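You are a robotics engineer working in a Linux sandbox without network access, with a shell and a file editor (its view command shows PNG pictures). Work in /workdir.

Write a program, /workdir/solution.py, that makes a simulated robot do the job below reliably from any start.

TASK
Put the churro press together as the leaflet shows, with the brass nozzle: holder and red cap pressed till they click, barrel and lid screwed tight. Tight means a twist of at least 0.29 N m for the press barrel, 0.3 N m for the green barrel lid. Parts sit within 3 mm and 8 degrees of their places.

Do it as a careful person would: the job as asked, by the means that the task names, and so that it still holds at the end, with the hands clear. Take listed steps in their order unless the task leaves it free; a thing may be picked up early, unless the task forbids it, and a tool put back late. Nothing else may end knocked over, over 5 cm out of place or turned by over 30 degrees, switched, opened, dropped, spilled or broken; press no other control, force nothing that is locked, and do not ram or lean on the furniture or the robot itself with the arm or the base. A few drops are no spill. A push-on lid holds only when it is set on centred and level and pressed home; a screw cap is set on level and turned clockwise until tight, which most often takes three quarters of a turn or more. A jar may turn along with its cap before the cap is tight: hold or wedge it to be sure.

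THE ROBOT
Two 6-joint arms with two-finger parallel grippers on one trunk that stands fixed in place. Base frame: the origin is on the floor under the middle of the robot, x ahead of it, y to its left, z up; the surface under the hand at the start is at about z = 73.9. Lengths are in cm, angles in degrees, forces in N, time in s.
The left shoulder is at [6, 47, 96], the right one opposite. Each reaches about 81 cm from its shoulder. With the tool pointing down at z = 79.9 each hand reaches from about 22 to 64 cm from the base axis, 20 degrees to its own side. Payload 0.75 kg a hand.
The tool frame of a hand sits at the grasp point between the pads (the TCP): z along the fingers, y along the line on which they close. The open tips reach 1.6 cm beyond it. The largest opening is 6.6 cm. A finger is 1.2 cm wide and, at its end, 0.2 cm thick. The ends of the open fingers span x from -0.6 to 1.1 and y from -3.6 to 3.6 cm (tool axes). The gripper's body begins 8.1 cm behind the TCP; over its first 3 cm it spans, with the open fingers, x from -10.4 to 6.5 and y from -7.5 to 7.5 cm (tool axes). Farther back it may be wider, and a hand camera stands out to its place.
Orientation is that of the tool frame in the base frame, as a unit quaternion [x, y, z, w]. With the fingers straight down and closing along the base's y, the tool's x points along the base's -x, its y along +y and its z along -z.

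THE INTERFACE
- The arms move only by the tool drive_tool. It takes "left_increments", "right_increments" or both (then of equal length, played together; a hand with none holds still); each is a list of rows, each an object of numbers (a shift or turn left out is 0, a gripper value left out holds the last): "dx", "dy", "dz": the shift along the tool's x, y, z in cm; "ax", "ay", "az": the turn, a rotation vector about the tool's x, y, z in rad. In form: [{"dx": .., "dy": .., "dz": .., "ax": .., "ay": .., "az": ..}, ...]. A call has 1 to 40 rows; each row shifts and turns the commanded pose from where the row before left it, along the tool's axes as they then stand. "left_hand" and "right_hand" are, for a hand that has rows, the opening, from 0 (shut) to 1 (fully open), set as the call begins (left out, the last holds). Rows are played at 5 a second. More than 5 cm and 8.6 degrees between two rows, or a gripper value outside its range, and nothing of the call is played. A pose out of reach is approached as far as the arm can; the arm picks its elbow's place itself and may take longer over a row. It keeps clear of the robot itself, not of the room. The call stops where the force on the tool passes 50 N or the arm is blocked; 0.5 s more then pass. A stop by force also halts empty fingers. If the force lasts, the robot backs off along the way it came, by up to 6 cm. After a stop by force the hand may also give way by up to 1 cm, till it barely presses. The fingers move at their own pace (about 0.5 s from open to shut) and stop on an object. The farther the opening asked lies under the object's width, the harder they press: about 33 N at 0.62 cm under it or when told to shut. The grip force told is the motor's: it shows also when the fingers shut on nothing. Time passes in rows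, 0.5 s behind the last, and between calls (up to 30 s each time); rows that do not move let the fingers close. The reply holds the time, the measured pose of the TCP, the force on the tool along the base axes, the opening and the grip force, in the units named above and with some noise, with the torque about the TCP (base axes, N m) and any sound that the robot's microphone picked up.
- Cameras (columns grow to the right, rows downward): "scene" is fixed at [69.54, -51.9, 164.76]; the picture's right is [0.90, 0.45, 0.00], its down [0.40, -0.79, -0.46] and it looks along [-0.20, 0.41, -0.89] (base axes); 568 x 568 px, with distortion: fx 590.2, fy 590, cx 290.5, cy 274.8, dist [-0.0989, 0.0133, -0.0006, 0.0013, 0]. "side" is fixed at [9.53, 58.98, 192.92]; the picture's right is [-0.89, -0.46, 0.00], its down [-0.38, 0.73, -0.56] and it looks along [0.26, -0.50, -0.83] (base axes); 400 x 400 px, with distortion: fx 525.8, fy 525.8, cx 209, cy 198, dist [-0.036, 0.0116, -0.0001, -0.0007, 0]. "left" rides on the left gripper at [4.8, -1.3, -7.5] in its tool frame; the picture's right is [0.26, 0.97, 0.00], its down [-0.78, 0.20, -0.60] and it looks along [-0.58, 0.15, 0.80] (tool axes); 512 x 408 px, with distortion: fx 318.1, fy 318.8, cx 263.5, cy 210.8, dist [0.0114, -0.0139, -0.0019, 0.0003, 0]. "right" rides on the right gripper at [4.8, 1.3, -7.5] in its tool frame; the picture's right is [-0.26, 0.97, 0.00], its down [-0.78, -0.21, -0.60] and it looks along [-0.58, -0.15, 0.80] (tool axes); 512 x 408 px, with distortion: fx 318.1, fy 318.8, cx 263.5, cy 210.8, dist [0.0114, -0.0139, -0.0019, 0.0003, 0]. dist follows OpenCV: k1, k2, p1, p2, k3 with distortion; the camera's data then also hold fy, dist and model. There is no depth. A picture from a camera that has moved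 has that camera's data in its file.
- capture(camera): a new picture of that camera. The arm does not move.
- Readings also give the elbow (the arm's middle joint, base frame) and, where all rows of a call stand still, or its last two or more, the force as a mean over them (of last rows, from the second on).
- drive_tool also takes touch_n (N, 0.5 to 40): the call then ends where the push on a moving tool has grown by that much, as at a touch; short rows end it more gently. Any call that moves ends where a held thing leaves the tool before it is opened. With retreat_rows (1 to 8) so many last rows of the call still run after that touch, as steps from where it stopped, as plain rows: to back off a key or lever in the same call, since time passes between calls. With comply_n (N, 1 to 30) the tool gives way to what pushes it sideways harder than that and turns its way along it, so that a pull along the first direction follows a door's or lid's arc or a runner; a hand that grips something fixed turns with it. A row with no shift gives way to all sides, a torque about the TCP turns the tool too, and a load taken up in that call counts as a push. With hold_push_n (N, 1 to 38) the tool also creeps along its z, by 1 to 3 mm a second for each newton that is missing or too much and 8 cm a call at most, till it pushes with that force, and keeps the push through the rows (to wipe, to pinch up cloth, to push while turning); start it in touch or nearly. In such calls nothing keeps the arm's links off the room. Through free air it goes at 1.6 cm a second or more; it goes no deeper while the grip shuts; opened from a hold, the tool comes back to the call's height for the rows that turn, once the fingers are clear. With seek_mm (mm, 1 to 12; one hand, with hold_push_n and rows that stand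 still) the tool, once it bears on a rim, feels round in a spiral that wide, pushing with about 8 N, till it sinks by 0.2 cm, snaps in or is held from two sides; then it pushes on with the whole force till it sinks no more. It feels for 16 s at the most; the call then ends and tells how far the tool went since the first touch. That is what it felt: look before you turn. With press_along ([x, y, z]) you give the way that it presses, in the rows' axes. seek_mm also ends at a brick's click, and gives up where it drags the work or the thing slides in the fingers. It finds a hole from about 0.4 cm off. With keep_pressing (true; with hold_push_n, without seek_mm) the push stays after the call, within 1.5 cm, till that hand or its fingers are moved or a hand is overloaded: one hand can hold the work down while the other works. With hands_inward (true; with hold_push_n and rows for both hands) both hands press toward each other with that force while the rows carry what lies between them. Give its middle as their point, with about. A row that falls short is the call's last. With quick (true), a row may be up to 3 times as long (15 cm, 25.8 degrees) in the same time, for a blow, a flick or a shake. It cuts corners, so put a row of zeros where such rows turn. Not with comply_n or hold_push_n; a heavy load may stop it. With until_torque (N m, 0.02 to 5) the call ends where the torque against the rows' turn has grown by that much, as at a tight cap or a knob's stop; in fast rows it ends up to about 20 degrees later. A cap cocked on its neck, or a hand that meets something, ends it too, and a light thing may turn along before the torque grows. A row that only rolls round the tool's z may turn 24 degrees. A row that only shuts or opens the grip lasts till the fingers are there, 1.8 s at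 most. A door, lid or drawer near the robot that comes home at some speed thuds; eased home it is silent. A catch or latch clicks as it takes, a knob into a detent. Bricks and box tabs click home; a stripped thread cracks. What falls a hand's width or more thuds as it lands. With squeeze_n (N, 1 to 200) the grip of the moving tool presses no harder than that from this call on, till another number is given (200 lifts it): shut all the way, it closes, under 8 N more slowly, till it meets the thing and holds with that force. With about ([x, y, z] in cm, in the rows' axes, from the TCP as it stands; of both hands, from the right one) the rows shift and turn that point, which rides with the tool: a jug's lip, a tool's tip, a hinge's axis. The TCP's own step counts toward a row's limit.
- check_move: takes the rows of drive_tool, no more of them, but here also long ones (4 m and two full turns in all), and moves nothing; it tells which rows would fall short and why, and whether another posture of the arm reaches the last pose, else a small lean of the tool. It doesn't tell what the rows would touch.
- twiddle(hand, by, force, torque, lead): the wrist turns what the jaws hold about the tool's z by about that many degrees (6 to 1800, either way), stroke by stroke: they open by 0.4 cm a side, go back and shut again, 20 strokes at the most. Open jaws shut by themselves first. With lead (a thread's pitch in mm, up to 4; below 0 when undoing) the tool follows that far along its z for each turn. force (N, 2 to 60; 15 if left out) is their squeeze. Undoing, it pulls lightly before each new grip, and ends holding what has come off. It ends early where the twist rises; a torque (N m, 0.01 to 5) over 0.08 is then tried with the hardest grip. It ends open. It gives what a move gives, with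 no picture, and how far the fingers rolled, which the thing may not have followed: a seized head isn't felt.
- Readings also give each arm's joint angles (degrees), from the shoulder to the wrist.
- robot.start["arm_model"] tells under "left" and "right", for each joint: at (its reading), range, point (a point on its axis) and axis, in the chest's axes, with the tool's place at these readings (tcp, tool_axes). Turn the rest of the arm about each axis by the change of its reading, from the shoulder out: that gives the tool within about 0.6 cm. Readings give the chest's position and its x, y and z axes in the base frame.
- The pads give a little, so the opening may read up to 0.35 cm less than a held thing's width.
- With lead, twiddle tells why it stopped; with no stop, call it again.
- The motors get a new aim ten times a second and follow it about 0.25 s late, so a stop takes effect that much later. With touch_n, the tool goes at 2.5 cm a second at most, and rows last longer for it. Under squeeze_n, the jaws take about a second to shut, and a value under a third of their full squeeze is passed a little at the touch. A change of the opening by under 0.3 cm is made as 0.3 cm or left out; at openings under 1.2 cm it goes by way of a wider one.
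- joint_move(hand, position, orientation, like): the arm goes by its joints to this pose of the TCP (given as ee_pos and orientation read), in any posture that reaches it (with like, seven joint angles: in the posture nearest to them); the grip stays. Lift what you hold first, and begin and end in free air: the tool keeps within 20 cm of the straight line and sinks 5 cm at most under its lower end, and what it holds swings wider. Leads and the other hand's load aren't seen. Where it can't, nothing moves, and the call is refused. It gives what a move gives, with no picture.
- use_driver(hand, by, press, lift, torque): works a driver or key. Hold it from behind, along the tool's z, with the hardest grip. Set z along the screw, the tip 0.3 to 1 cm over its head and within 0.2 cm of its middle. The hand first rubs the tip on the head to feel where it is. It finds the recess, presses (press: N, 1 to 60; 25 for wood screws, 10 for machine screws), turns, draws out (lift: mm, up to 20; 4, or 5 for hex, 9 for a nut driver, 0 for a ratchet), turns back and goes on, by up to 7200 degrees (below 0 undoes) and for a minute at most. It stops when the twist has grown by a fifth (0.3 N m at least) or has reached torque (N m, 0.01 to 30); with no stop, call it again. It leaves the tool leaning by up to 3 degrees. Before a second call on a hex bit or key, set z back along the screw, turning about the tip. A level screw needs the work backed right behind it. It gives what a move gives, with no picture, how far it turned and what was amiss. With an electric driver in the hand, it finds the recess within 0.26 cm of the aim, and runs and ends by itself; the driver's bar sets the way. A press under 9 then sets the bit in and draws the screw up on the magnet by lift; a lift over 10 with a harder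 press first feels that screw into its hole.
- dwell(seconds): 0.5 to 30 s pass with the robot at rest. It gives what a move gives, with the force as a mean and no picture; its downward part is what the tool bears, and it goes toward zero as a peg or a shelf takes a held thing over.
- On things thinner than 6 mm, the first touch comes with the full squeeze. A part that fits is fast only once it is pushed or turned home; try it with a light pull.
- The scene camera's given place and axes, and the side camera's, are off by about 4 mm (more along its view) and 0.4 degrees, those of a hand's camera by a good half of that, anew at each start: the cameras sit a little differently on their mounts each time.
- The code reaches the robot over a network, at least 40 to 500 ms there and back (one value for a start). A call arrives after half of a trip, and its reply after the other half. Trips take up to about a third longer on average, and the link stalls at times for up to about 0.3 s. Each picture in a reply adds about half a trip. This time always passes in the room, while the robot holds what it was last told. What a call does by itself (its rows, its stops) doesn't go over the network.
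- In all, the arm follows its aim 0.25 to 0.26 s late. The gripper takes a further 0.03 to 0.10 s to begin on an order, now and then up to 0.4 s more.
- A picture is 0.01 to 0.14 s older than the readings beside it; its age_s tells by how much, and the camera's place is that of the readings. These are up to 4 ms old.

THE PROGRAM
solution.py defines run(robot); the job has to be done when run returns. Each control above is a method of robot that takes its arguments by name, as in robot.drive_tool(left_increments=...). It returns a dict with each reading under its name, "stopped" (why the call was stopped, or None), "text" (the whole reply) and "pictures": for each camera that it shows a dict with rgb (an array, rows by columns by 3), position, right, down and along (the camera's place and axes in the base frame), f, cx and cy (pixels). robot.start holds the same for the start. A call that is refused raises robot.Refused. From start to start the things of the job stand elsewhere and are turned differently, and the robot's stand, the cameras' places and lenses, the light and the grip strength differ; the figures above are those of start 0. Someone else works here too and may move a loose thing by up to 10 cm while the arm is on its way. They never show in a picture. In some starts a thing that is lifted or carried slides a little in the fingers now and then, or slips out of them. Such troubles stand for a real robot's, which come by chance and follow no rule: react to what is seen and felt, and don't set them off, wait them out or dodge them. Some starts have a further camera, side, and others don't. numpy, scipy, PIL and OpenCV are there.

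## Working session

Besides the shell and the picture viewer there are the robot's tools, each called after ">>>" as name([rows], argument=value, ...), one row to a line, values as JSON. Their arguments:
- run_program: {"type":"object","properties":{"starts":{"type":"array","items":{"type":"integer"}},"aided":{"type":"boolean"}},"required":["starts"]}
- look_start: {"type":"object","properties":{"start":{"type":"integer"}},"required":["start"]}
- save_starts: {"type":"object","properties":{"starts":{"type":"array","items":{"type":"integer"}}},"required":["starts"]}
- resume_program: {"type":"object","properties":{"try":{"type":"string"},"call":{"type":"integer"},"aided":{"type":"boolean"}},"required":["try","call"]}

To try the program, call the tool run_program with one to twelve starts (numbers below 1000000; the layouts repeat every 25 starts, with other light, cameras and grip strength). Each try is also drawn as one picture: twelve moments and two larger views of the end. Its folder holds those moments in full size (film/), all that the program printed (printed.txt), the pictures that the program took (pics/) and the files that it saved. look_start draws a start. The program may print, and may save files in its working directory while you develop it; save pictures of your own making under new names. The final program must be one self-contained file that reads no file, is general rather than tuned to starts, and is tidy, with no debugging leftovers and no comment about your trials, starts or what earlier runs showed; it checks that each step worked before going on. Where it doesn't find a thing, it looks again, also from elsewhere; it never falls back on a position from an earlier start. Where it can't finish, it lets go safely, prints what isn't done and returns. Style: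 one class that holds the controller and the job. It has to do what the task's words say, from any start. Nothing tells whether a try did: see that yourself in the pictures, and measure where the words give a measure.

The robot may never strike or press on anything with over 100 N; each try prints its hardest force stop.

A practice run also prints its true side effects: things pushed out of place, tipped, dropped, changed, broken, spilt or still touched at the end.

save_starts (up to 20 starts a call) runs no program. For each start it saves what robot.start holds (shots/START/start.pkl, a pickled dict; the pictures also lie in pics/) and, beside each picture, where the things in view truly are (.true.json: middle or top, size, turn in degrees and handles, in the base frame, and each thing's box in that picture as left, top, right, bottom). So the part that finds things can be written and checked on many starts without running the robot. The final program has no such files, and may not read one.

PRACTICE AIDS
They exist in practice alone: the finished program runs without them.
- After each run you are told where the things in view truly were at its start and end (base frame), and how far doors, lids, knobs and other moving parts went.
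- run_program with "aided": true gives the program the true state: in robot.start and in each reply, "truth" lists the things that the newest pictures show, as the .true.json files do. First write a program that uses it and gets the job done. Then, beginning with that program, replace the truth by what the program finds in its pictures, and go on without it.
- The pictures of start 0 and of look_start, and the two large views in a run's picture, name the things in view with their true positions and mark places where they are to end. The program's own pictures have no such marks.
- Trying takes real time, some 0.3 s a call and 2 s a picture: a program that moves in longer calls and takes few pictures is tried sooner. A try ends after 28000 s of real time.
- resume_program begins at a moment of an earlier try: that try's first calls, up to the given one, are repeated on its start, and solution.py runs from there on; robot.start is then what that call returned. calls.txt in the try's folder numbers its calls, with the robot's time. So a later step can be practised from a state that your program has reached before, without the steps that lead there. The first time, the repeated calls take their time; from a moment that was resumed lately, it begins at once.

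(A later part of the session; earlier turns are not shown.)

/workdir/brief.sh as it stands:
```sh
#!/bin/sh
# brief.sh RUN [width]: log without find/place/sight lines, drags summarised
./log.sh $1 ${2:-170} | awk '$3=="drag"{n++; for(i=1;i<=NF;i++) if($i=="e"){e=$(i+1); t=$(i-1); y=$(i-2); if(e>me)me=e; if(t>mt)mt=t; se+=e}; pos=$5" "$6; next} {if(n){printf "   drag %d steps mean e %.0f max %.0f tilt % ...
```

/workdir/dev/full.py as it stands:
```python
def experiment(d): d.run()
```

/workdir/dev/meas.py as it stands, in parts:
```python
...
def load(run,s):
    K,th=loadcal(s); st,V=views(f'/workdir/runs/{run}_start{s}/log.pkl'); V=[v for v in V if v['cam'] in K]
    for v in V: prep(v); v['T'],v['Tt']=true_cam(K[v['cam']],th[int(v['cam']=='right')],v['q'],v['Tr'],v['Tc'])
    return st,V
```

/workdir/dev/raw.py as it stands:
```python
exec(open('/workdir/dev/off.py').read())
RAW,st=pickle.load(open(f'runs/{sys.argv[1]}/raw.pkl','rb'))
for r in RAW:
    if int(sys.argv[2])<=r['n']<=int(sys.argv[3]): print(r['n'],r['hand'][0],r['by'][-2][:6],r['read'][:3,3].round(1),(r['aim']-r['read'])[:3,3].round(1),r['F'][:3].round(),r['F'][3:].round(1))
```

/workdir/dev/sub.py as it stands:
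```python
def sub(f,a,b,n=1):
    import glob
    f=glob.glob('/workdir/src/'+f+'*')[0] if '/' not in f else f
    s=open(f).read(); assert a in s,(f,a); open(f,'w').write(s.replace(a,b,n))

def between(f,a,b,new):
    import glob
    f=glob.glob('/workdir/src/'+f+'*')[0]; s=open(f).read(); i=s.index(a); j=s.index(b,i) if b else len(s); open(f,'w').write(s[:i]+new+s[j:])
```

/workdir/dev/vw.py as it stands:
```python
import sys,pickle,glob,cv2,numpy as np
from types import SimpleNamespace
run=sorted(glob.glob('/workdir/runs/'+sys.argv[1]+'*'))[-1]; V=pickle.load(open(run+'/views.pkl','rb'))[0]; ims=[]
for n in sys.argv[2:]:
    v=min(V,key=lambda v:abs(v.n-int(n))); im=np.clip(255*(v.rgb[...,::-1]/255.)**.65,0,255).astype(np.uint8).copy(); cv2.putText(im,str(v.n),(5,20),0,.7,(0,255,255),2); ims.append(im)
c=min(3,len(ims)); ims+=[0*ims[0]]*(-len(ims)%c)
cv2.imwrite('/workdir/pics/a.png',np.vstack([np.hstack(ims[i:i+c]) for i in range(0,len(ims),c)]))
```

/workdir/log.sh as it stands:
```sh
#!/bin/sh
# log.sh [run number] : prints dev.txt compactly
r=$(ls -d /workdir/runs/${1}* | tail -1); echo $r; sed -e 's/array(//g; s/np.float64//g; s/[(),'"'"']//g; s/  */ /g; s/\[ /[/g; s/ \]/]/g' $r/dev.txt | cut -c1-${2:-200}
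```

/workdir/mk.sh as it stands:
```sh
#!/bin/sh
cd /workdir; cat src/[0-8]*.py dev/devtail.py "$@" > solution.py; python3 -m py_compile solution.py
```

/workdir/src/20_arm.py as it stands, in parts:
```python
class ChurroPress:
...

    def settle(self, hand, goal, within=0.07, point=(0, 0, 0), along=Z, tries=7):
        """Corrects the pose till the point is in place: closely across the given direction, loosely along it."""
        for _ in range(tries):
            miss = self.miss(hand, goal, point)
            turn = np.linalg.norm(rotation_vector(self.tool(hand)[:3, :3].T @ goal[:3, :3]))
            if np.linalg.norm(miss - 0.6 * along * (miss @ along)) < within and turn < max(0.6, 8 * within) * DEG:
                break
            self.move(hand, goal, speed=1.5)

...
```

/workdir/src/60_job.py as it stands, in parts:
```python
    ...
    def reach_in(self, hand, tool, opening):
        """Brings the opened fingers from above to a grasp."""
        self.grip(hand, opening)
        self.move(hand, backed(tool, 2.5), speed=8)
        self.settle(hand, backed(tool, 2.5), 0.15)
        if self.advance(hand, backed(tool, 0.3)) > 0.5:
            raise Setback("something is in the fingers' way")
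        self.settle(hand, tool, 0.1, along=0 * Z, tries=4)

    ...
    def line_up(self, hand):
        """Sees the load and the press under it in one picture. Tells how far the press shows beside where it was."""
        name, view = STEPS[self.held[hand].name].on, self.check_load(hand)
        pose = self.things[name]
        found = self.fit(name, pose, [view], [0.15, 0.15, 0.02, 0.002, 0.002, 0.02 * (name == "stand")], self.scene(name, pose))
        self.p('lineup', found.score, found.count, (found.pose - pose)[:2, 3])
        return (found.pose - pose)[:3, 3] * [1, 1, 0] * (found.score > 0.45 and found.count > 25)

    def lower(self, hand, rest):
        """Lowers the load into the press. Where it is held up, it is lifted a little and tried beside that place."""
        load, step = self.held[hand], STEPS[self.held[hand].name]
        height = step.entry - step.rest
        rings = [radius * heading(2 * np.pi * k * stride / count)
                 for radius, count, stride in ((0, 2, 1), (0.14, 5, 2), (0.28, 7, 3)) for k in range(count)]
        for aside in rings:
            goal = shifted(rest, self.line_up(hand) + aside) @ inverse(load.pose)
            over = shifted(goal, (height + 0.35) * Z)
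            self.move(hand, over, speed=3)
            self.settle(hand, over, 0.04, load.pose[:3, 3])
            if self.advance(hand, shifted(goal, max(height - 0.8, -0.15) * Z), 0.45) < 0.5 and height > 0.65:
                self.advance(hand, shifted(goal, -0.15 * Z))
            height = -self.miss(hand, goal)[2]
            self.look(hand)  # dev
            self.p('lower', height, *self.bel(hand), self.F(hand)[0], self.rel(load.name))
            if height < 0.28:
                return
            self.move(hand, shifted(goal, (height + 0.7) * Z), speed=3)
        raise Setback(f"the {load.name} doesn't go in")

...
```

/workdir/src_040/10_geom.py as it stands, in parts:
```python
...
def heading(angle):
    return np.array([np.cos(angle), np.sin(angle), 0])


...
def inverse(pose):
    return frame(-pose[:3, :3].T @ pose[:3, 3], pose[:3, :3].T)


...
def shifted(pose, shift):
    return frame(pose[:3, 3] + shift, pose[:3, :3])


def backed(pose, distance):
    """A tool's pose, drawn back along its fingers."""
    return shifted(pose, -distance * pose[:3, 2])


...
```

```bash
cd /workdir && python3 - <<'E'
exec(open('/workdir/dev/sub.py').read())
sub('60','self.settle(hand, tool, 0.1, along=0 * Z, tries=4)','self.settle(hand, tool, 0.13, along=0 * Z)')
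sub('60','self.settle(hand, backed(tool, 2.5), 0.15)','self.settle(hand, backed(tool, 2.5), 0.18)')
sub('20','along=Z, tries=7):','along=Z):')
sub('20','for _ in range(tries):','for _ in range(7):')
sub('60','''        rings = [radius * heading(2 * np.pi * k * stride / count)
                 for radius, count, stride in ((0, 2, 1), (0.14, 5, 2), (0.28, 7, 3)) for k in range(count)]
        for aside in rings:
            goal = shifted(rest, self.line_up(hand) + aside) @ inverse(load.pose)
''','''        for attempt, aside in enumerate((0, 0, 0.13, 0.14, 0.16, 0.19, 0.22, 0.25, 0.28)):
            goal = shifted(rest, self.line_up(hand) + aside * heading(2.4 * attempt)) @ inverse(load.pose)
''')
E
./mk.sh dev/full.py
```

```text
(no output)
```

>>> run_program(starts=[92,93,94,96,98,99,80,81,76,78], aided=true)

```text
start 92: the simulator could not run this start; take another

start 93: the simulator could not run this start; take another

start 94: the program ran to its end; ended at 2118 s after 1088 calls; force stops 1, the hardest at 50 N; side effects: none; picture: runs/046_start94/film.png
truly, at the start (base frame, cm): green press stand middle [50.5, 13.7, 78.8], turned -90.0 degrees; drip pan middle [54.6, 43.6, 76.4], turned -87.0 degrees; brass star nozzle middle [61.8, 26.3, 77.5], turned -57.0 degrees; red seal ring middle [46.4, 38.1, 75.5], turned -87.0 degrees; plunger middle [62.4, -10.4, 81.9], turned -55.0 degrees; wooden palm disc middle [60.1, -21.2, 75.8], turned -87.0 degrees; nozzle holder middle [48.2, -3.5, 76.7], turned -87.0 degrees; press barrel middle [59.2, -2.9, 80.8], turned -87.0 degrees; green barrel lid middle [49.1, -20.4, 76.1], turned 131.0 degrees; red end cap middle [41.0, -16.9, 75.2], turned -18.0 degrees; plain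 steel nozzle middle [50.7, 30.1, 77.6], turned -87.0 degrees; nozzle tray middle [53.3, 36.8, 76.7], turned -87.0 degrees; plunger tray middle [54.1, -12.7, 75.0], turned -87.0 degrees
truly, at the end (base frame, cm): green press stand middle [30.2, -3.4, 78.8], turned -85.0 degrees; drip pan middle [25.9, -3.9, 77.4], turned -85.0 degrees; brass star nozzle middle [29.2, -3.5, 83.2], turned -109.0 degrees; red seal ring middle [29.2, -3.6, 85.1], turned -69.0 degrees; plunger middle [29.2, -3.5, 92.4], turned 1.0 degrees; wooden palm disc middle [29.2, -3.5, 97.5], turned -54.0 degrees; nozzle holder middle [29.2, -3.5, 82.9], turned -86.0 degrees; press barrel middle [29.2, -3.5, 89.2], turned 139.0 degrees; green barrel lid middle [29.2, -3.5, 94.8], turned 161.0 degrees; red end cap middle [29.2, -3.5, 99.2], turned 16.0 degrees; plain steel nozzle middle [50.5, 30.1, 77.6], turned -87.0 degrees; nozzle tray middle [53.0, 36.8, 76.7], turned -87.0 degrees
Setback with the holder: the right arm stopped in row 1 (right hand): the force on the tool passed its limit at 50 N (the readings are from after the stop); the commanded pose is now the measured one.
Setback with the seal: the seal doesn't sit in its place.

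start 96: the simulator could not run this start; take another

start 98: the program ran to its end; ended at 1843 s after 1026 calls; force stops 0; side effects: none; picture: runs/046_start98/film.png
truly, at the start (base frame, cm): green press stand middle [51.8, 6.9, 77.4], turned -93.0 degrees; drip pan middle [52.2, 37.3, 75.1], turned -88.0 degrees; brass star nozzle middle [60.3, 26.2, 76.1], turned -38.0 degrees; red seal ring middle [43.9, 31.9, 74.1], turned -88.0 degrees; plunger middle [56.9, -18.1, 80.5], turned 168.0 degrees; wooden palm disc middle [61.6, -26.0, 74.5], turned 85.0 degrees; nozzle holder middle [49.8, -10.7, 75.4], turned -8.0 degrees; press barrel middle [59.3, -9.6, 79.4], turned -87.0 degrees; green barrel lid middle [48.7, -19.0, 74.7], turned -87.0 degrees; red end cap middle [41.4, -28.3, 73.9], turned -61.0 degrees; plain steel nozzle middle [47.9, 23.8, 76.2], turned -88.0 degrees
truly, at the end (base frame, cm): green press stand middle [31.4, -3.0, 77.4], turned -92.0 degrees; drip pan middle [27.6, -2.8, 76.1], turned -94.0 degrees; brass star nozzle middle [30.5, -2.9, 81.8], turned -79.0 degrees; red seal ring middle [30.5, -2.9, 83.7], turned -79.0 degrees; plunger middle [30.4, -3.0, 91.0], turned -166.0 degrees; wooden palm disc middle [30.3, -3.0, 96.1], turned 134.0 degrees; nozzle holder middle [30.4, -3.0, 81.6], turned 86.0 degrees; press barrel middle [30.4, -3.0, 87.8], turned 167.0 degrees; green barrel lid middle [30.4, -3.0, 93.4], turned -66.0 degrees; red end cap middle [30.3, -3.0, 97.8], turned -17.0 degrees; plain steel nozzle middle [47.8, 23.8, 76.2], turned -88.0 degrees; nozzle tray middle [50.6, 30.4, 75.4], turned -88.0 degrees; plunger tray middle [54.3, -19.5, 73.7], turned -87.0 degrees
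truly, parts that move: front door latch bolt slides from 0 (shut) to 13 (open) mm: -0 at the start, -0 to -0 on the way, -0 at the end

start 99: the simulator could not run this start; take another

start 80: the program ran to its end; ended at 1483 s after 552 calls; force stops 0; side effects: none; picture: runs/046_start80/film.png
truly, at the start (base frame, cm): green press stand middle [55.0, -1.7, 78.7], turned -87.0 degrees; drip pan middle [50.9, 30.0, 76.4], turned -91.0 degrees; brass star nozzle middle [40.5, 13.1, 77.3], turned -24.0 degrees; red seal ring middle [42.4, 25.0, 75.4], turned -91.0 degrees; plunger middle [61.5, -24.4, 81.8], turned -84.0 degrees; wooden palm disc middle [64.0, -32.5, 75.8], turned 164.0 degrees; nozzle holder middle [50.5, -18.4, 76.7], turned 34.0 degrees; press barrel middle [60.6, -15.5, 80.7], turned -84.0 degrees; green barrel lid middle [53.5, -37.0, 76.0], turned 88.0 degrees; red end cap middle [42.6, -25.5, 75.2], turned -167.0 degrees; plain steel nozzle middle [46.1, 16.7, 77.5], turned -91.0 degrees; plunger tray middle [56.1, -25.5, 75.0], turned -84.0 degrees; nozzle tray middle [49.2, 23.2, 76.7], turned -91.0 degrees; red napkin middle [67.9, -52.9, 76.9], its own corners [[59.0, -47.5, 74.5], [60.8, -57.7, 74.5], [68.8, -62.4, 72.2], [78.0, -44.1, 74.5]], 29% lying open
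truly, at the end (base frame, cm): green press stand middle [31.0, -2.3, 78.7], turned -90.0 degrees; drip pan middle [27.1, -2.3, 77.4], turned -91.0 degrees; brass star nozzle middle [40.5, 13.1, 77.3], turned -24.0 degrees; red seal ring middle [42.4, 25.0, 75.4], turned -91.0 degrees; plunger middle [61.5, -24.4, 81.8], turned -84.0 degrees; wooden palm disc middle [64.0, -32.5, 75.8], turned 164.0 degrees; nozzle holder middle [30.1, -2.1, 83.6], turned 91.0 degrees; press barrel middle [60.6, -15.5, 80.7], turned -84.0 degrees; green barrel lid middle [53.5, -37.0, 76.0], turned 88.0 degrees; red end cap middle [42.6, -25.5, 75.2], turned -167.0 degrees; plain steel nozzle middle [46.1, 16.7, 77.5], turned -91.0 degrees; nozzle tray middle [49.2, 23.2, 76.7], turned -91.0 degrees; small teal t-shirt middle [57.7, 50.3, 78.2], its own corners (two of the hem, then the upper outer ends) [[51.1, 49.5, 74.9], [55.7, 50.3, 74.9], [61.9, 41.8, 75.6], [52.4, 54.8, 74.9]], the middle of its top edge [67.0, 49.1, 74.9], 18% lying open; plunger tray middle [56.1, -25.5, 75.0], turned -84.0 degrees; white washing tub middle [57.6, 49.6, 76.9], turned -84.0 degrees
Setback with the pan: the stand isn't where it was.
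Setback with the holder: the holder doesn't click.
Setback with the holder: the holder doesn't click.
Setback with the holder: the holder doesn't click.
Setback with the holder: the holder doesn't click.
Not done: holder, nozzle, seal, barrel, plunger, lid, disc, cap; the holder failed 4 times.

start 81: the program ran to its end; ended at 1058 s after 431 calls; force stops 0; side effects: none; picture: runs/046_start81/film.png
truly, at the start (base frame, cm): green press stand middle [52.4, -1.2, 79.2], turned -95.0 degrees; drip pan middle [52.4, 30.1, 76.8], turned -87.0 degrees; brass star nozzle middle [58.1, 22.0, 77.8], turned -45.0 degrees; red seal ring middle [44.2, 24.5, 75.9], turned -87.0 degrees; plunger middle [57.9, -26.1, 82.3], turned -87.0 degrees; wooden palm disc middle [56.3, -35.6, 76.2], turned 76.0 degrees; nozzle holder middle [48.2, -17.6, 77.1], turned -10.0 degrees; press barrel middle [57.4, -17.1, 81.2], turned -87.0 degrees; green barrel lid middle [46.9, -26.7, 76.5], turned -87.0 degrees; red end cap middle [39.8, -36.2, 75.6], turned -123.0 degrees; plain steel nozzle middle [48.4, 16.5, 78.0], turned -87.0 degrees; nozzle tray middle [51.1, 23.2, 77.1], turned -87.0 degrees; plunger tray middle [52.4, -26.9, 75.4], turned -87.0 degrees
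truly, at the end (base frame, cm): green press stand middle [30.2, -1.9, 79.2], turned -88.0 degrees; drip pan middle [26.4, -2.1, 77.8], turned -89.0 degrees; brass star nozzle middle [48.4, 21.1, 76.8], turned -128.0 degrees; red seal ring middle [44.0, 24.4, 75.9], turned -91.0 degrees; plunger middle [57.9, -26.1, 82.3], turned -87.0 degrees; wooden palm disc middle [56.3, -35.6, 76.2], turned 76.0 degrees; nozzle holder middle [29.2, -1.9, 83.3], turned 92.0 degrees; press barrel middle [57.4, -17.1, 81.2], turned -87.0 degrees; green barrel lid middle [46.9, -26.7, 76.5], turned -87.0 degrees; red end cap middle [39.8, -36.2, 75.6], turned -123.0 degrees; plunger tray middle [52.4, -26.9, 75.4], turned -87.0 degrees; plain steel nozzle middle [48.5, 16.5, 78.0], turned -87.0 degrees; nozzle tray middle [51.1, 23.2, 77.1], turned -87.0 degrees; small teal t-shirt middle [57.7, 48.8, 78.6], its own corners (two of the hem, then the upper outer ends) [[51.1, 48.2, 75.3], [55.7, 48.8, 75.3], [61.5, 40.1, 76.1], [52.6, 53.5, 75.3]], the middle of its top edge [66.9, 47.1, 75.4], 18% lying open; white washing tub middle [57.6, 48.0, 77.3], turned -87.0 degrees
Setback with the nozzle: the left arm stopped in row 7 (left hand): the held thing left the tool; the commanded pose is now the measured one.
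Setback with the nozzle: no hand can take the nozzle.
Setback with the nozzle: no hand can take the nozzle.
Setback with the nozzle: no hand can take the nozzle.
Not done: nozzle, seal, barrel, plunger, lid, disc, cap; the nozzle failed 4 times.

start 76: the simulator could not run this start; take another

start 78: the program ran to its end; ended at 2053 s after 1069 calls; force stops 0; side effects: none; picture: runs/046_start78/film.png
truly, at the start (base frame, cm): green press stand middle [55.1, -0.7, 78.6], turned 78.0 degrees; drip pan middle [57.0, 29.9, 76.3], turned -93.0 degrees; brass star nozzle middle [59.7, 16.5, 77.4], turned -93.0 degrees; red seal ring middle [48.2, 25.2, 75.3], turned -93.0 degrees; plunger middle [57.5, -22.3, 81.7], turned 91.0 degrees; wooden palm disc middle [55.3, -35.7, 75.7], turned 62.0 degrees; nozzle holder middle [45.2, -15.8, 76.6], turned -111.0 degrees; press barrel middle [57.9, -15.1, 77.8], turned -33.0 degrees; green barrel lid middle [47.1, -28.2, 75.9], turned 4.0 degrees; red end cap middle [38.4, -30.2, 75.1], turned -126.0 degrees; plain steel nozzle middle [51.7, 16.9, 77.4], turned -93.0 degrees; nozzle tray middle [55.0, 23.2, 76.6], turned -93.0 degrees; plunger tray middle [52.7, -26.2, 74.9], turned -92.0 degrees
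truly, at the end (base frame, cm): green press stand middle [31.3, -2.4, 78.6], turned 89.0 degrees; drip pan middle [35.3, -2.5, 77.3], turned 90.0 degrees; brass star nozzle middle [32.3, -2.4, 83.0], turned -123.0 degrees; red seal ring middle [32.3, -2.4, 84.9], turned -79.0 degrees; plunger middle [32.3, -2.5, 92.2], turned 121.0 degrees; wooden palm disc middle [32.3, -2.5, 97.3], turned 103.0 degrees; nozzle holder middle [32.3, -2.4, 82.8], turned -92.0 degrees; press barrel middle [32.3, -2.4, 89.0], turned 13.0 degrees; green barrel lid middle [32.3, -2.4, 94.6], turned 28.0 degrees; red end cap middle [32.3, -2.5, 99.0], turned 53.0 degrees; plain steel nozzle middle [51.4, 17.1, 77.4], turned -93.0 degrees; plunger tray middle [52.7, -26.2, 74.9], turned -92.0 degrees; nozzle tray middle [54.6, 23.4, 76.6], turned -93.0 degrees
Setback with the barrel: the barrel isn't where it was.
```

```bash
cd /workdir; ls runs | tail -11 | tr '\n' ' '; free -g | head -2; df -h /workdir | tail -1; for s in 92 93 96 99 76; do tail -n 1 runs/046_start$s/dev.txt | cut -c1-100; done; ./brief.sh 046_start80 | sed -n '/CHECKPOINT holder/,$p' | head -40
```

```text
045_start68 046_start76 046_start78 046_start80 046_start81 046_start92 046_start93 046_start94 046_start96 046_start98 046_start99                total        used        free      shared  buff/cache   available
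Mem:               3           0           3           0           0           3
/dev/vda        252G  9.1G   73G  12% /
[292 520s] find seal [0.61 0.74] ('off', array([ 0.37, -0.5 ,  0.23]), 'tilt', 0, 0)
[269 554s] lower -0.06 believed [ 0.05 -0.02  6.36] [ 0.09 -0.2 ] [ 0.9 -3.   4.8] ('true', array([ 
[258 449s] CHECKPOINT 
[149 418s] find nozzle [0.12 0.39] [0.13 0.43] ('off', array([ 0.37, -0.95, -0.11]), 'tilt', 0, 5)
[242 491s] sight stand 0.6 0.33 0.71 [ 0.05 -0.07  0.09] ('off', array([ 0.5 , -0.06,  0.01]), 'tilt
[209 519s] CHECKPOINT holder
[212 529s] place cap 0.0 0
[215 532s] TAKE holder right 10.0 6.6 0.8
[224 552s] width 4.6 33.2 [0.01 0.03 -0.04]
[226 554s] load holder 0.67 0.67 [0.04 0.02 -0.01] [-0.24 1.1 0.26] off [-0.1 -0.6 0.06] tilt 2 1
[229 561s] load holder 0.43 0.59 [0.04 -0.03 0.31] [0.42 -0.16 -0.3] off [-0.03 -0.39 -0.02] tilt 1 1
[229 561s] lineup 0.57 224 [-0.02 -0.07]
[242 582s] lower -0.16 believed [-0.02 -0.02 7.61] [-0.02 0.] [-1.1 -3.3 0.8] true [0. 0. 7.75] 180.0 1
[253 609s] inspect holder 3 0.41 0.46 [0.34 0.32 0.62] [2.59 3.27] true [0.2 0.2 7.65] 182.0 14
[273 644s] push right 48 [0.2 -0.15 -0.39] [0.5 4.5 48.5] [-0.9 -0.34 0.12]
[276 650s] SETBACK the holder doesnt click
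[337 861s] inspect holder 3 0.56 0.61 [0.21 0.33 0.52] [2.05 5.37] true [0.1 0.2 7.45] 181.0 10
[337 861s] CHECKPOINT holder
[364 925s] push right 60 [0.31 0.21 -0.51] [2.7 5.8 29.6] [-0.53 -0.01 0.05]
[367 930s] SETBACK the holder doesnt click
[428 1134s] inspect holder 3 0.53 0.57 [0.19 0.32 0.53] [1.22 3.57] true [0.1 0.2 7.55] 181.0 10
[428 1134s] CHECKPOINT holder
[455 1197s] push right 60 [0.09 0.13 -0.51] [-2.4 -0.1 23.] [-0.23 -0.07 -0.02]
[458 1202s] SETBACK the holder doesnt click
[519 1406s] inspect holder 3 0.55 0.58 [0.18 0.35 0.55] [1.41 4.82] true [0.1 0.2 7.55] 181.0 10
[519 1406s] CHECKPOINT holder
[546 1470s] push right 60 [0.11 0.21 -0.53] [-2.7 -3.7 23.6] [-0.13 -0.11 -0.02]
[549 1475s] SETBACK the holder doesnt click
```

```bash
cd /workdir && ./brief.sh 046_start94 | head -90
```

```text
/workdir/runs/046_start94
[56 146s] width left 1.22 [49.36 13.9] [33.07 9.91] [0.06 -0.06 -1.]
   drag 22 steps mean e 13 max 16 tilt 0 yaw -93 to [35.61 12.23
[98 207s] sight stand 0.5 0.48 0.72 [0.02 -0.15 -0.03] off [-0.13 0.04 0.03] tilt 0 0
[98 207s] CHECKPOINT pan
[103 214s] TAKE pan left 0.0 3.9 0.54
[110 225s] width 2.13 31.9 [-0.04 -0.03 0.]
[112 227s] load pan 0.52 0.55 [-0.08 -0.06 0.02] [0.21 -0.06 1.04] off [-0.35 0.25 0.31] tilt 0 1
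[115 233s] load pan 0.43 0.51 [0.03 0.01 0.18] [0.14 -0.1 -0.57] off [-0.19 0.25 -0.04] tilt 0 1
[123 245s] pan -0.45 0.25 6 believed [-1.93 -0.33 2.22] [-0.05 5.96] true [-2. -0.15 2.45] -1.0 6
[125 247s] pan 0.45 0.25 6 believed [-1.96 0.09 2.5] [-0.06 6.44] true [-2.02 0.25 2.65] -1.0 7
[127 249s] pan 0.45 0.1 0 believed [-1.96 0.13 1.71] [0.04 0.4] true [-2.01 0.15 1.85] -1.0 1
[129 250s] pan 0 -0.15 0 believed [-1.74 -0.04 1.48] [-0.07 0.16] true [-1.8 -0.04 1.65] -1.0 1
[142 276s] inspect pan 3 0.58 0.62 [-0.02 -0.09 0.21] [-1.24 -0.59] true [-1. -0.1 1.55] 0.0 0
[150 292s] width left 1.22 [32.87 10.37] [29.6 -2.5] [0. 0. -1.]
   drag 18 steps mean e 12 max 17 tilt 2 yaw -84 to [32.02 -0.83
[188 350s] CHECKPOINT holder
[191 359s] place stand 0.0 0
[194 361s] TAKE holder right 20.0 6.6 1.11
[203 375s] width 4.58 31.4 [0.02 -0.03 -0.01]
[205 377s] load holder 0.68 0.69 [0.03 0.01 -0.04] [-0.48 1.03 -0.76] off [0.06 0.29 -0.02] tilt 1 0
[208 382s] load holder 0.54 0.63 [0.01 -0.01 0.24] [-0.11 -2.06 -0.4] off [-0.01 0.23 -0.05] tilt 2 2
[208 382s] lineup 0.64 158 [-0.03 -0.04]
[221 396s] lower -0.14 believed [-0.03 -0.08 7.63] [0.02 0.18] [0.2 -0.6 2.5] true [-0.01 -0.11 7.75] -2.0 0
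[232 416s] inspect holder 3 0.67 0.64 [-0.07 0. 0.71] [-1.42 0.44] true [-0. -0.01 7.65] -3.0 0
[249 438s] >> drive_tool {} [heard: snap stops so far: 1 the hardest at 50 N stopped in row 1 right hand: the force on the tool passed its limit at 50 N the readings are 
[250 438s] SETBACK the right arm stopped in row 1 right hand: the force on the tool passed its limit at 50 N the readings are from after the stop; the commanded pose is n
[308 603s] sight nozzle 0.45 0.39 0.67 [-0.07 0.37 -0.03] off [-0.2 0.37 0.23] tilt 5 5
[329 661s] inspect holder 3 0.71 0.66 [-0.01 -0.02 -0.12] [-0.9 0.48] true [-0. -0.01 6.85] 0.0 0
[329 661s] CHECKPOINT holder
[329 661s] CHECKPOINT nozzle
[332 673s] place nozzle 0.49 127
[332 673s] place steel_nozzle 0.0 0
[335 675s] sight nozzle 0.47 0.28 0.63 [-0. 0.01 0.04] off [-0.17 0.38 0.27] tilt 5 5
[335 675s] TAKE nozzle left 10.0 5.4 1.75
[337 683s] sight nozzle 0.5 0.38 0.72 [-0.16 -0.11 0.03] off [-0.26 0.32 0.3] tilt 5 5
[345 699s] width 3.49 31.8 [0.08 -0.02 0.03]
[347 701s] load nozzle 0.45 0.45 [0.13 0.16 -0.01] [-0.49 -0.36 0.] off [-0.27 0.34 0.33] tilt 6 5
[350 709s] load nozzle 0.4 0.49 [-0.28 0.01 0.35] [-0.63 -2.63 0.02] off [-0.05 0.01 -0.25] tilt 3 3
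[350 709s] lineup 0.57 151 [0.04 -0.01]
[366 734s] lower 0.01 believed [0.09 -0.16 6.43] [-0.16 0.25] [-0.6 -1.9 2.8] true [0.1 0.08 6.7] -21.0 1
[377 757s] inspect nozzle 3 0.49 0.49 [-0.03 0.08 0.15] [-0.42 -0.14] true [0. 0.09 6.4] -23.0 0
[377 757s] CHECKPOINT seal
[382 772s] sight left_tray 0.5 0.17 0.37 [-0.28 -0.04 0.] off [0.08 0.34 0.25] tilt 1 0
[382 772s] TAKE seal left 10.0 2.25 1.5
[392 797s] width 0.38 31.7 [0.11 -0.02 0.07]
[394 799s] load seal 0.78 0.79 [-0.07 0.17 -0.01] [0.56 -1.93 -0.] off [-0.39 0.28 0.04] tilt 2 0
[397 808s] load seal 0.69 0.7 [0.16 0.06 0.] [0.2 0.19 0.] off [-0.26 0.25 -0.01] tilt 0 2
[397 808s] lineup 0.75 81 [-0.13 0.07]
[408 823s] lower 0.33 believed [0. -0.03 11.04] [-0.26 0.42] [3. -2.3 14.6] true [0.19 -0.13 11.1] 16.0 3
[410 826s] load seal 0.73 0.72 [-0.02 -0.05 0.] [-0.08 -0.24 0.] off [-0.16 0.29 -0.] tilt 0 3
[410 826s] lineup 0.74 66 [-0.11 0.07]
[419 837s] lower 0.24 believed [-0.04 0.02 10.94] [0.1 -0.01] [-5.2 8.7 6.9] true [0.09 -0.02 11.] 16.0 3
[430 864s] inspect seal 3 0.45 0.34 [0.2 0. 0.71] [3.35 0.08] true [0.09 -0.02 10.6] 17.0 12
[430 864s] SETBACK the seal doesnt sit in its place
[491 1053s] inspect seal 3 0.53 0.51 [0.03 0.01 0.28] [2.81 1.07] true [0.09 -0.02 10.6] 17.0 12
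[491 1053s] CHECKPOINT seal
[491 1053s] CHECKPOINT barrel
[493 1059s] place right_tray 0.0 0
[496 1062s] TAKE barrel right 40.0 6.6 1.9
[502 1074s] width 4.84 32.1 [-0.06 -0.06 -0.04]
[504 1076s] load barrel 0.71 0.81 [0.11 0.04 -0.19] [-0.07 0.5 0.] off [-0.03 0.2 0.26] tilt 2 2
[507 1083s] load barrel 0.85 0.84 [0.05 0.05 0.03] [-0.19 -0.05 -0.] off [-0.12 0.16 -0.01] tilt 0 0
[507 1083s] lineup 0.0 0 [0. 0.]
[520 1100s] lower -0.08 believed [-0.07 0.01 9.6] [-0.09 -0.11] [-0.1 -0.6 5.1] true [-0. -0.01 9.6] -12.0 0
[531 1121s] inspect barrel 3 0.67 0.45 [-0.04 -0. 0.59] [-0.17 0.01] true [-0. -0.01 9.6] -12.0 0
[572 1192s] stroke 0.09 27 [0.05 0.05 -0.02 0.06 0.02 0.01 0.04 0.02 0.05 0.05 0.03 0.03] [-0.01 -0.06 0.1] true [0.09 -0.02 9.5] 56.0 0 -85.0
[614 1261s] stroke 0.08 27 [0.08 0.05 0.03 0.08 0.07 0.09 0.07 0.06 0.07 0.04 0.07 0.09] [-0.02 -0.02 0.39] true [0.09 -0.02 9.3] 123.0 1 -85.0
[649 1323s] stroke 0.1 27 [0.04 0.05 0.06 0.04 0.04 0.01 0.01 -0.01 0.02 0.06 0.06 0.04] [0.01 0.04 0.16] true [0.09 -0.02 9.1] 190.0 0 -85.0
[684 1384s] stroke 0.08 27 [0.02 0.09 0.04 0.04 0.06 0.05 0.06 0.06 0.08 0.05 0.01 0.08] [-0. -0. 0.23] true [0.09 -0.02 9.] 258.0 0 -85.0
[701 1415s] stroke 0.11 6 [0. -0.01 0.06 -0.02 0.61 0.89] [-0.07 0.06 -0.01] true [-0. -0.01 9.] 229.0 0 -85.0
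[705 1421s] standturn 5.29 5.41 5.0
[712 1441s] inspect barrel 3 0.64 0.44 [-0.04 0.01 -0.05] [-0.15 0.04] true [-0. -0.01 9.] 229.0 0
[712 1441s] CHECKPOINT plunger
[714 1450s] place right_tray 0.0 0
[714 1450s] place disc 0.0 0
[717 1451s] sight right_tray 0.0 0.0 0.0 [-0.6 -0.6 0.] off [-0.22 -0.32 -0.03] tilt 1 0
[717 1451s] TAKE plunger right 40.0 3.0 1.76
[725 1467s] width 1.09 31.6 [0.03 0.01 0.07]
[727 1469s] load plunger 0.6 0.73 [0. -0.06 -0.03] [-0.06 0.19 -0.] off [0.38 0.42 0.18] tilt 1 1
[730 1476s] load plunger 0.63 0.73 [0.22 0.05 -0.05] [-0.1 -0.29 0.] off [-0.09 0.4 -0.07] tilt 1 1
[730 1476s] lineup 0.0 0 [0. 0.]
[750 1505s] lower -0.06 believed [0.35 0.05 11.17] [-0.51 -0.03] [0.3 1.2 2.5] true [-0.01 -0.11 11.2] 86.0 0
[761 1531s] inspect plunger 3 0.51 0.44 [-0.02 -0.09 -0.01] [-0.14 -0.18] true [-0.01 -0.11 11.1] 86.0 0
[761 1531s] CHECKPOINT lid
[763 1541s] place cap 0.0 0
[766 1543s] TAKE lid right 10.0 6.6 1.6
[775 1563s] width 5.64 32.3 [0.05 -0.09 -0.01]
[777 1565s] load lid 0.51 0.49 [0.05 0.03 0.] [0.04 -0.84 0.] off [-0.05 0.17 0.2] tilt 1 0
[780 1573s] load lid 0.47 0.47 [-0.1 -0.01 -0.01] [0.19 -2.05 -0.] off [-0.17 0.25 0.08] tilt 2 1
```

```bash
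cd /workdir && python3 dev/raw.py 046_start80 238 250; sed 's/  */ /g' runs/046_start80/moves.txt | awk '$1>=238 && $1<=248'; python3 dev/vw.py 046_start80 229 242 249 251 253 333; grep -h "inspect holder" runs/03[35]*/dev.txt runs/04*/dev.txt | awk '{printf "%s ", $NF}'; echo;  grep -h "inspect seal" runs/03[35]*/dev.txt runs/04*/dev.txt | awk '{printf "%s ", $NF}'; echo; grep -h "inspect cap" runs/03[35]*/dev.txt runs/04*/dev.txt | awk '{printf "%s ", $NF}'; echo; grep -h " push " runs/03[35]*/dev.txt runs/04*/dev.txt | sed 's/\[ */[/g; s/  */ /g' | awk '{printf "%s/%s ", $5,$11}'
```

```text
238 r move [29.7 -1.9 87.7] [-0.   0.6  1.4] [1. 1. 2.] [-0.1  0.1  0.1]
239 r move [29.7 -1.9 87.3] [-0.3  0.3  1. ] [ 0. -0.  3.] [-0.1  0.   0. ]
240 r move [29.9 -2.1 87. ] [-0.4  0.4  1. ] [1. 3. 1.] [-0.1  0.1 -0. ]
241 r move [29.8 -2.  86.7] [0.3 0.1 1.2] [-1. -3.  1.] [ 0.  -0.1 -0. ]
243 r let_go [29.8 -2.1 86.7] [-0.3  0.4  0.7] [-3. -4. -3.] [ 0.1 -0.  -0. ]
244 r let_go [29.8 -2.1 86.8] [0.1 0.5 1.5] [ 0.  1. -1.] [-0.1  0.1  0. ]
245 r move [29.6 -2.3 88.8] [ 0.3  0.8 -0.5] [ 1.  1. -5.] [ 0.1 -0.1  0.1]
246 r let_go [29.6 -2.3 88.9] [0.5 0.4 2.2] [ 0.  1. -6.] [ 0.1 -0.   0. ]
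247 r move [29.2 -3.2 93.2] [ 0.8  1.2 -2.1] [ 0.  2. -4.] [ 0.1 -0.1  0.1]
248 r travel [28.8 -1.2 91.5] [ 0.9 -1.7  3.8] [ -6. -11.  -0.] [ 0.1 -0.1  0.1]
250 r travel [28.4 -3.3 91.5] [0.2 2.5 1. ] [ 5. 10. -1.] [-0.1  0.1 -0.1]
238 r [ 0.03 -0.02 -0.34] -> [ 0.01 -0.12 -0.07] 0 [ 0.06 -0.3 0.06 0.06 -0.05 0.13] [0.4 0.82 0.3 0.12 0.19 0.35]
239 r [ 0.04 -0.14 -0.42] -> [ 0.03 -0.19 -0.01] 0 [ 0.06 -0.3 0.06 0.06 -0.05 0.13] [0.4 0.82 0.3 0.12 0.19 0.35]
240 r [ 0.06 -0.21 -0.36] -> [-0.14 -0.02 0.01] 0 [ 0.06 -0.3 0.06 0.06 -0.05 0.13] [0.4 0.82 0.3 0.12 0.19 0.35]
241 r [-0.14 -0.02 -0.27] -> [ 0. -0.05 0.01] 0 [ 0.06 -0.3 0.06 0.06 -0.05 0.13] [0.4 0.82 0.3 0.12 0.19 0.35]
245 r [-0.14 -0.35 1.89] -> [ 0.07 -0.06 -0.15] 1 [ 0.05 -0.22 0.04 0.07 -0.03 0.13] [0.41 0.8 0.31 0.12 0.2 0.35]
247 r [-0.18 -0.93 4.19] -> [ 0.03 -0.02 -0.18] 1 [ 0.04 -0.12 0.03 0.07 -0.03 0.13] [0.41 0.77 0.31 0.12 0.2 0.35]
2) 0) 0) 0) 1) 0) 0) 0) 1) 0) 1) 0) 2) 0) 4) 0) 4) 5) 1) 4) 0) 2) 0) 1) 0) 0) 0) 0) 0) 0) 0) 1) 0) 1) 0) 0) 0) 1) 0) 14) 10) 10) 10) 1) 0) 12) 1) 0) 0) 0) 0) 0) 3) 0) 
0) 0) 0) 1) 0) 0) 0) 0) 0) 0) 0) 0) 0) 0) 14) 14) 13) 0) 0) 0) 2) 0) 0) 12) 12) 0) 
0) 0) 0) 0) 0) 0) 0) 0) 0) 0) 0) 0) 0) 0) 0) 0) 0) 0) 0) 0) 0) 0) 0) 0) 0) 0) 0) 0) 0) 0) 0) 0) 0) 0) 0) 
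[0.09/21.2] [-0.03/[0.04 [-0.02/[0.07 [-0.02/[-0.11 [0.07/[-0.3 [0.02/[-0.05 [0.05/4.1] [-0.01/[-0.17 [0.05/[0. 28/22.4] 24/23.6] 28/21.5] 48/-16.1 48/34.2] 20/19.3] 16/18.2] 24/16.3] 32/24.6] 20/-5.4 28/22.6] 16/9.3] 20/16. 20/20.7] 12/10.2] 28/25.6] 16/11.4] 20/-1.1 16/13.3] 16/12.1] 16/11.5] 16/13.2] 16/10.4] 28/27.7] 48/48.5] 60/29.6] 60/23. 60/23.6] 32/27.8] 44/44.1] 16/13.1] 28/18.9] 16/12.1] 32/25.1] 36/27.1] 
```

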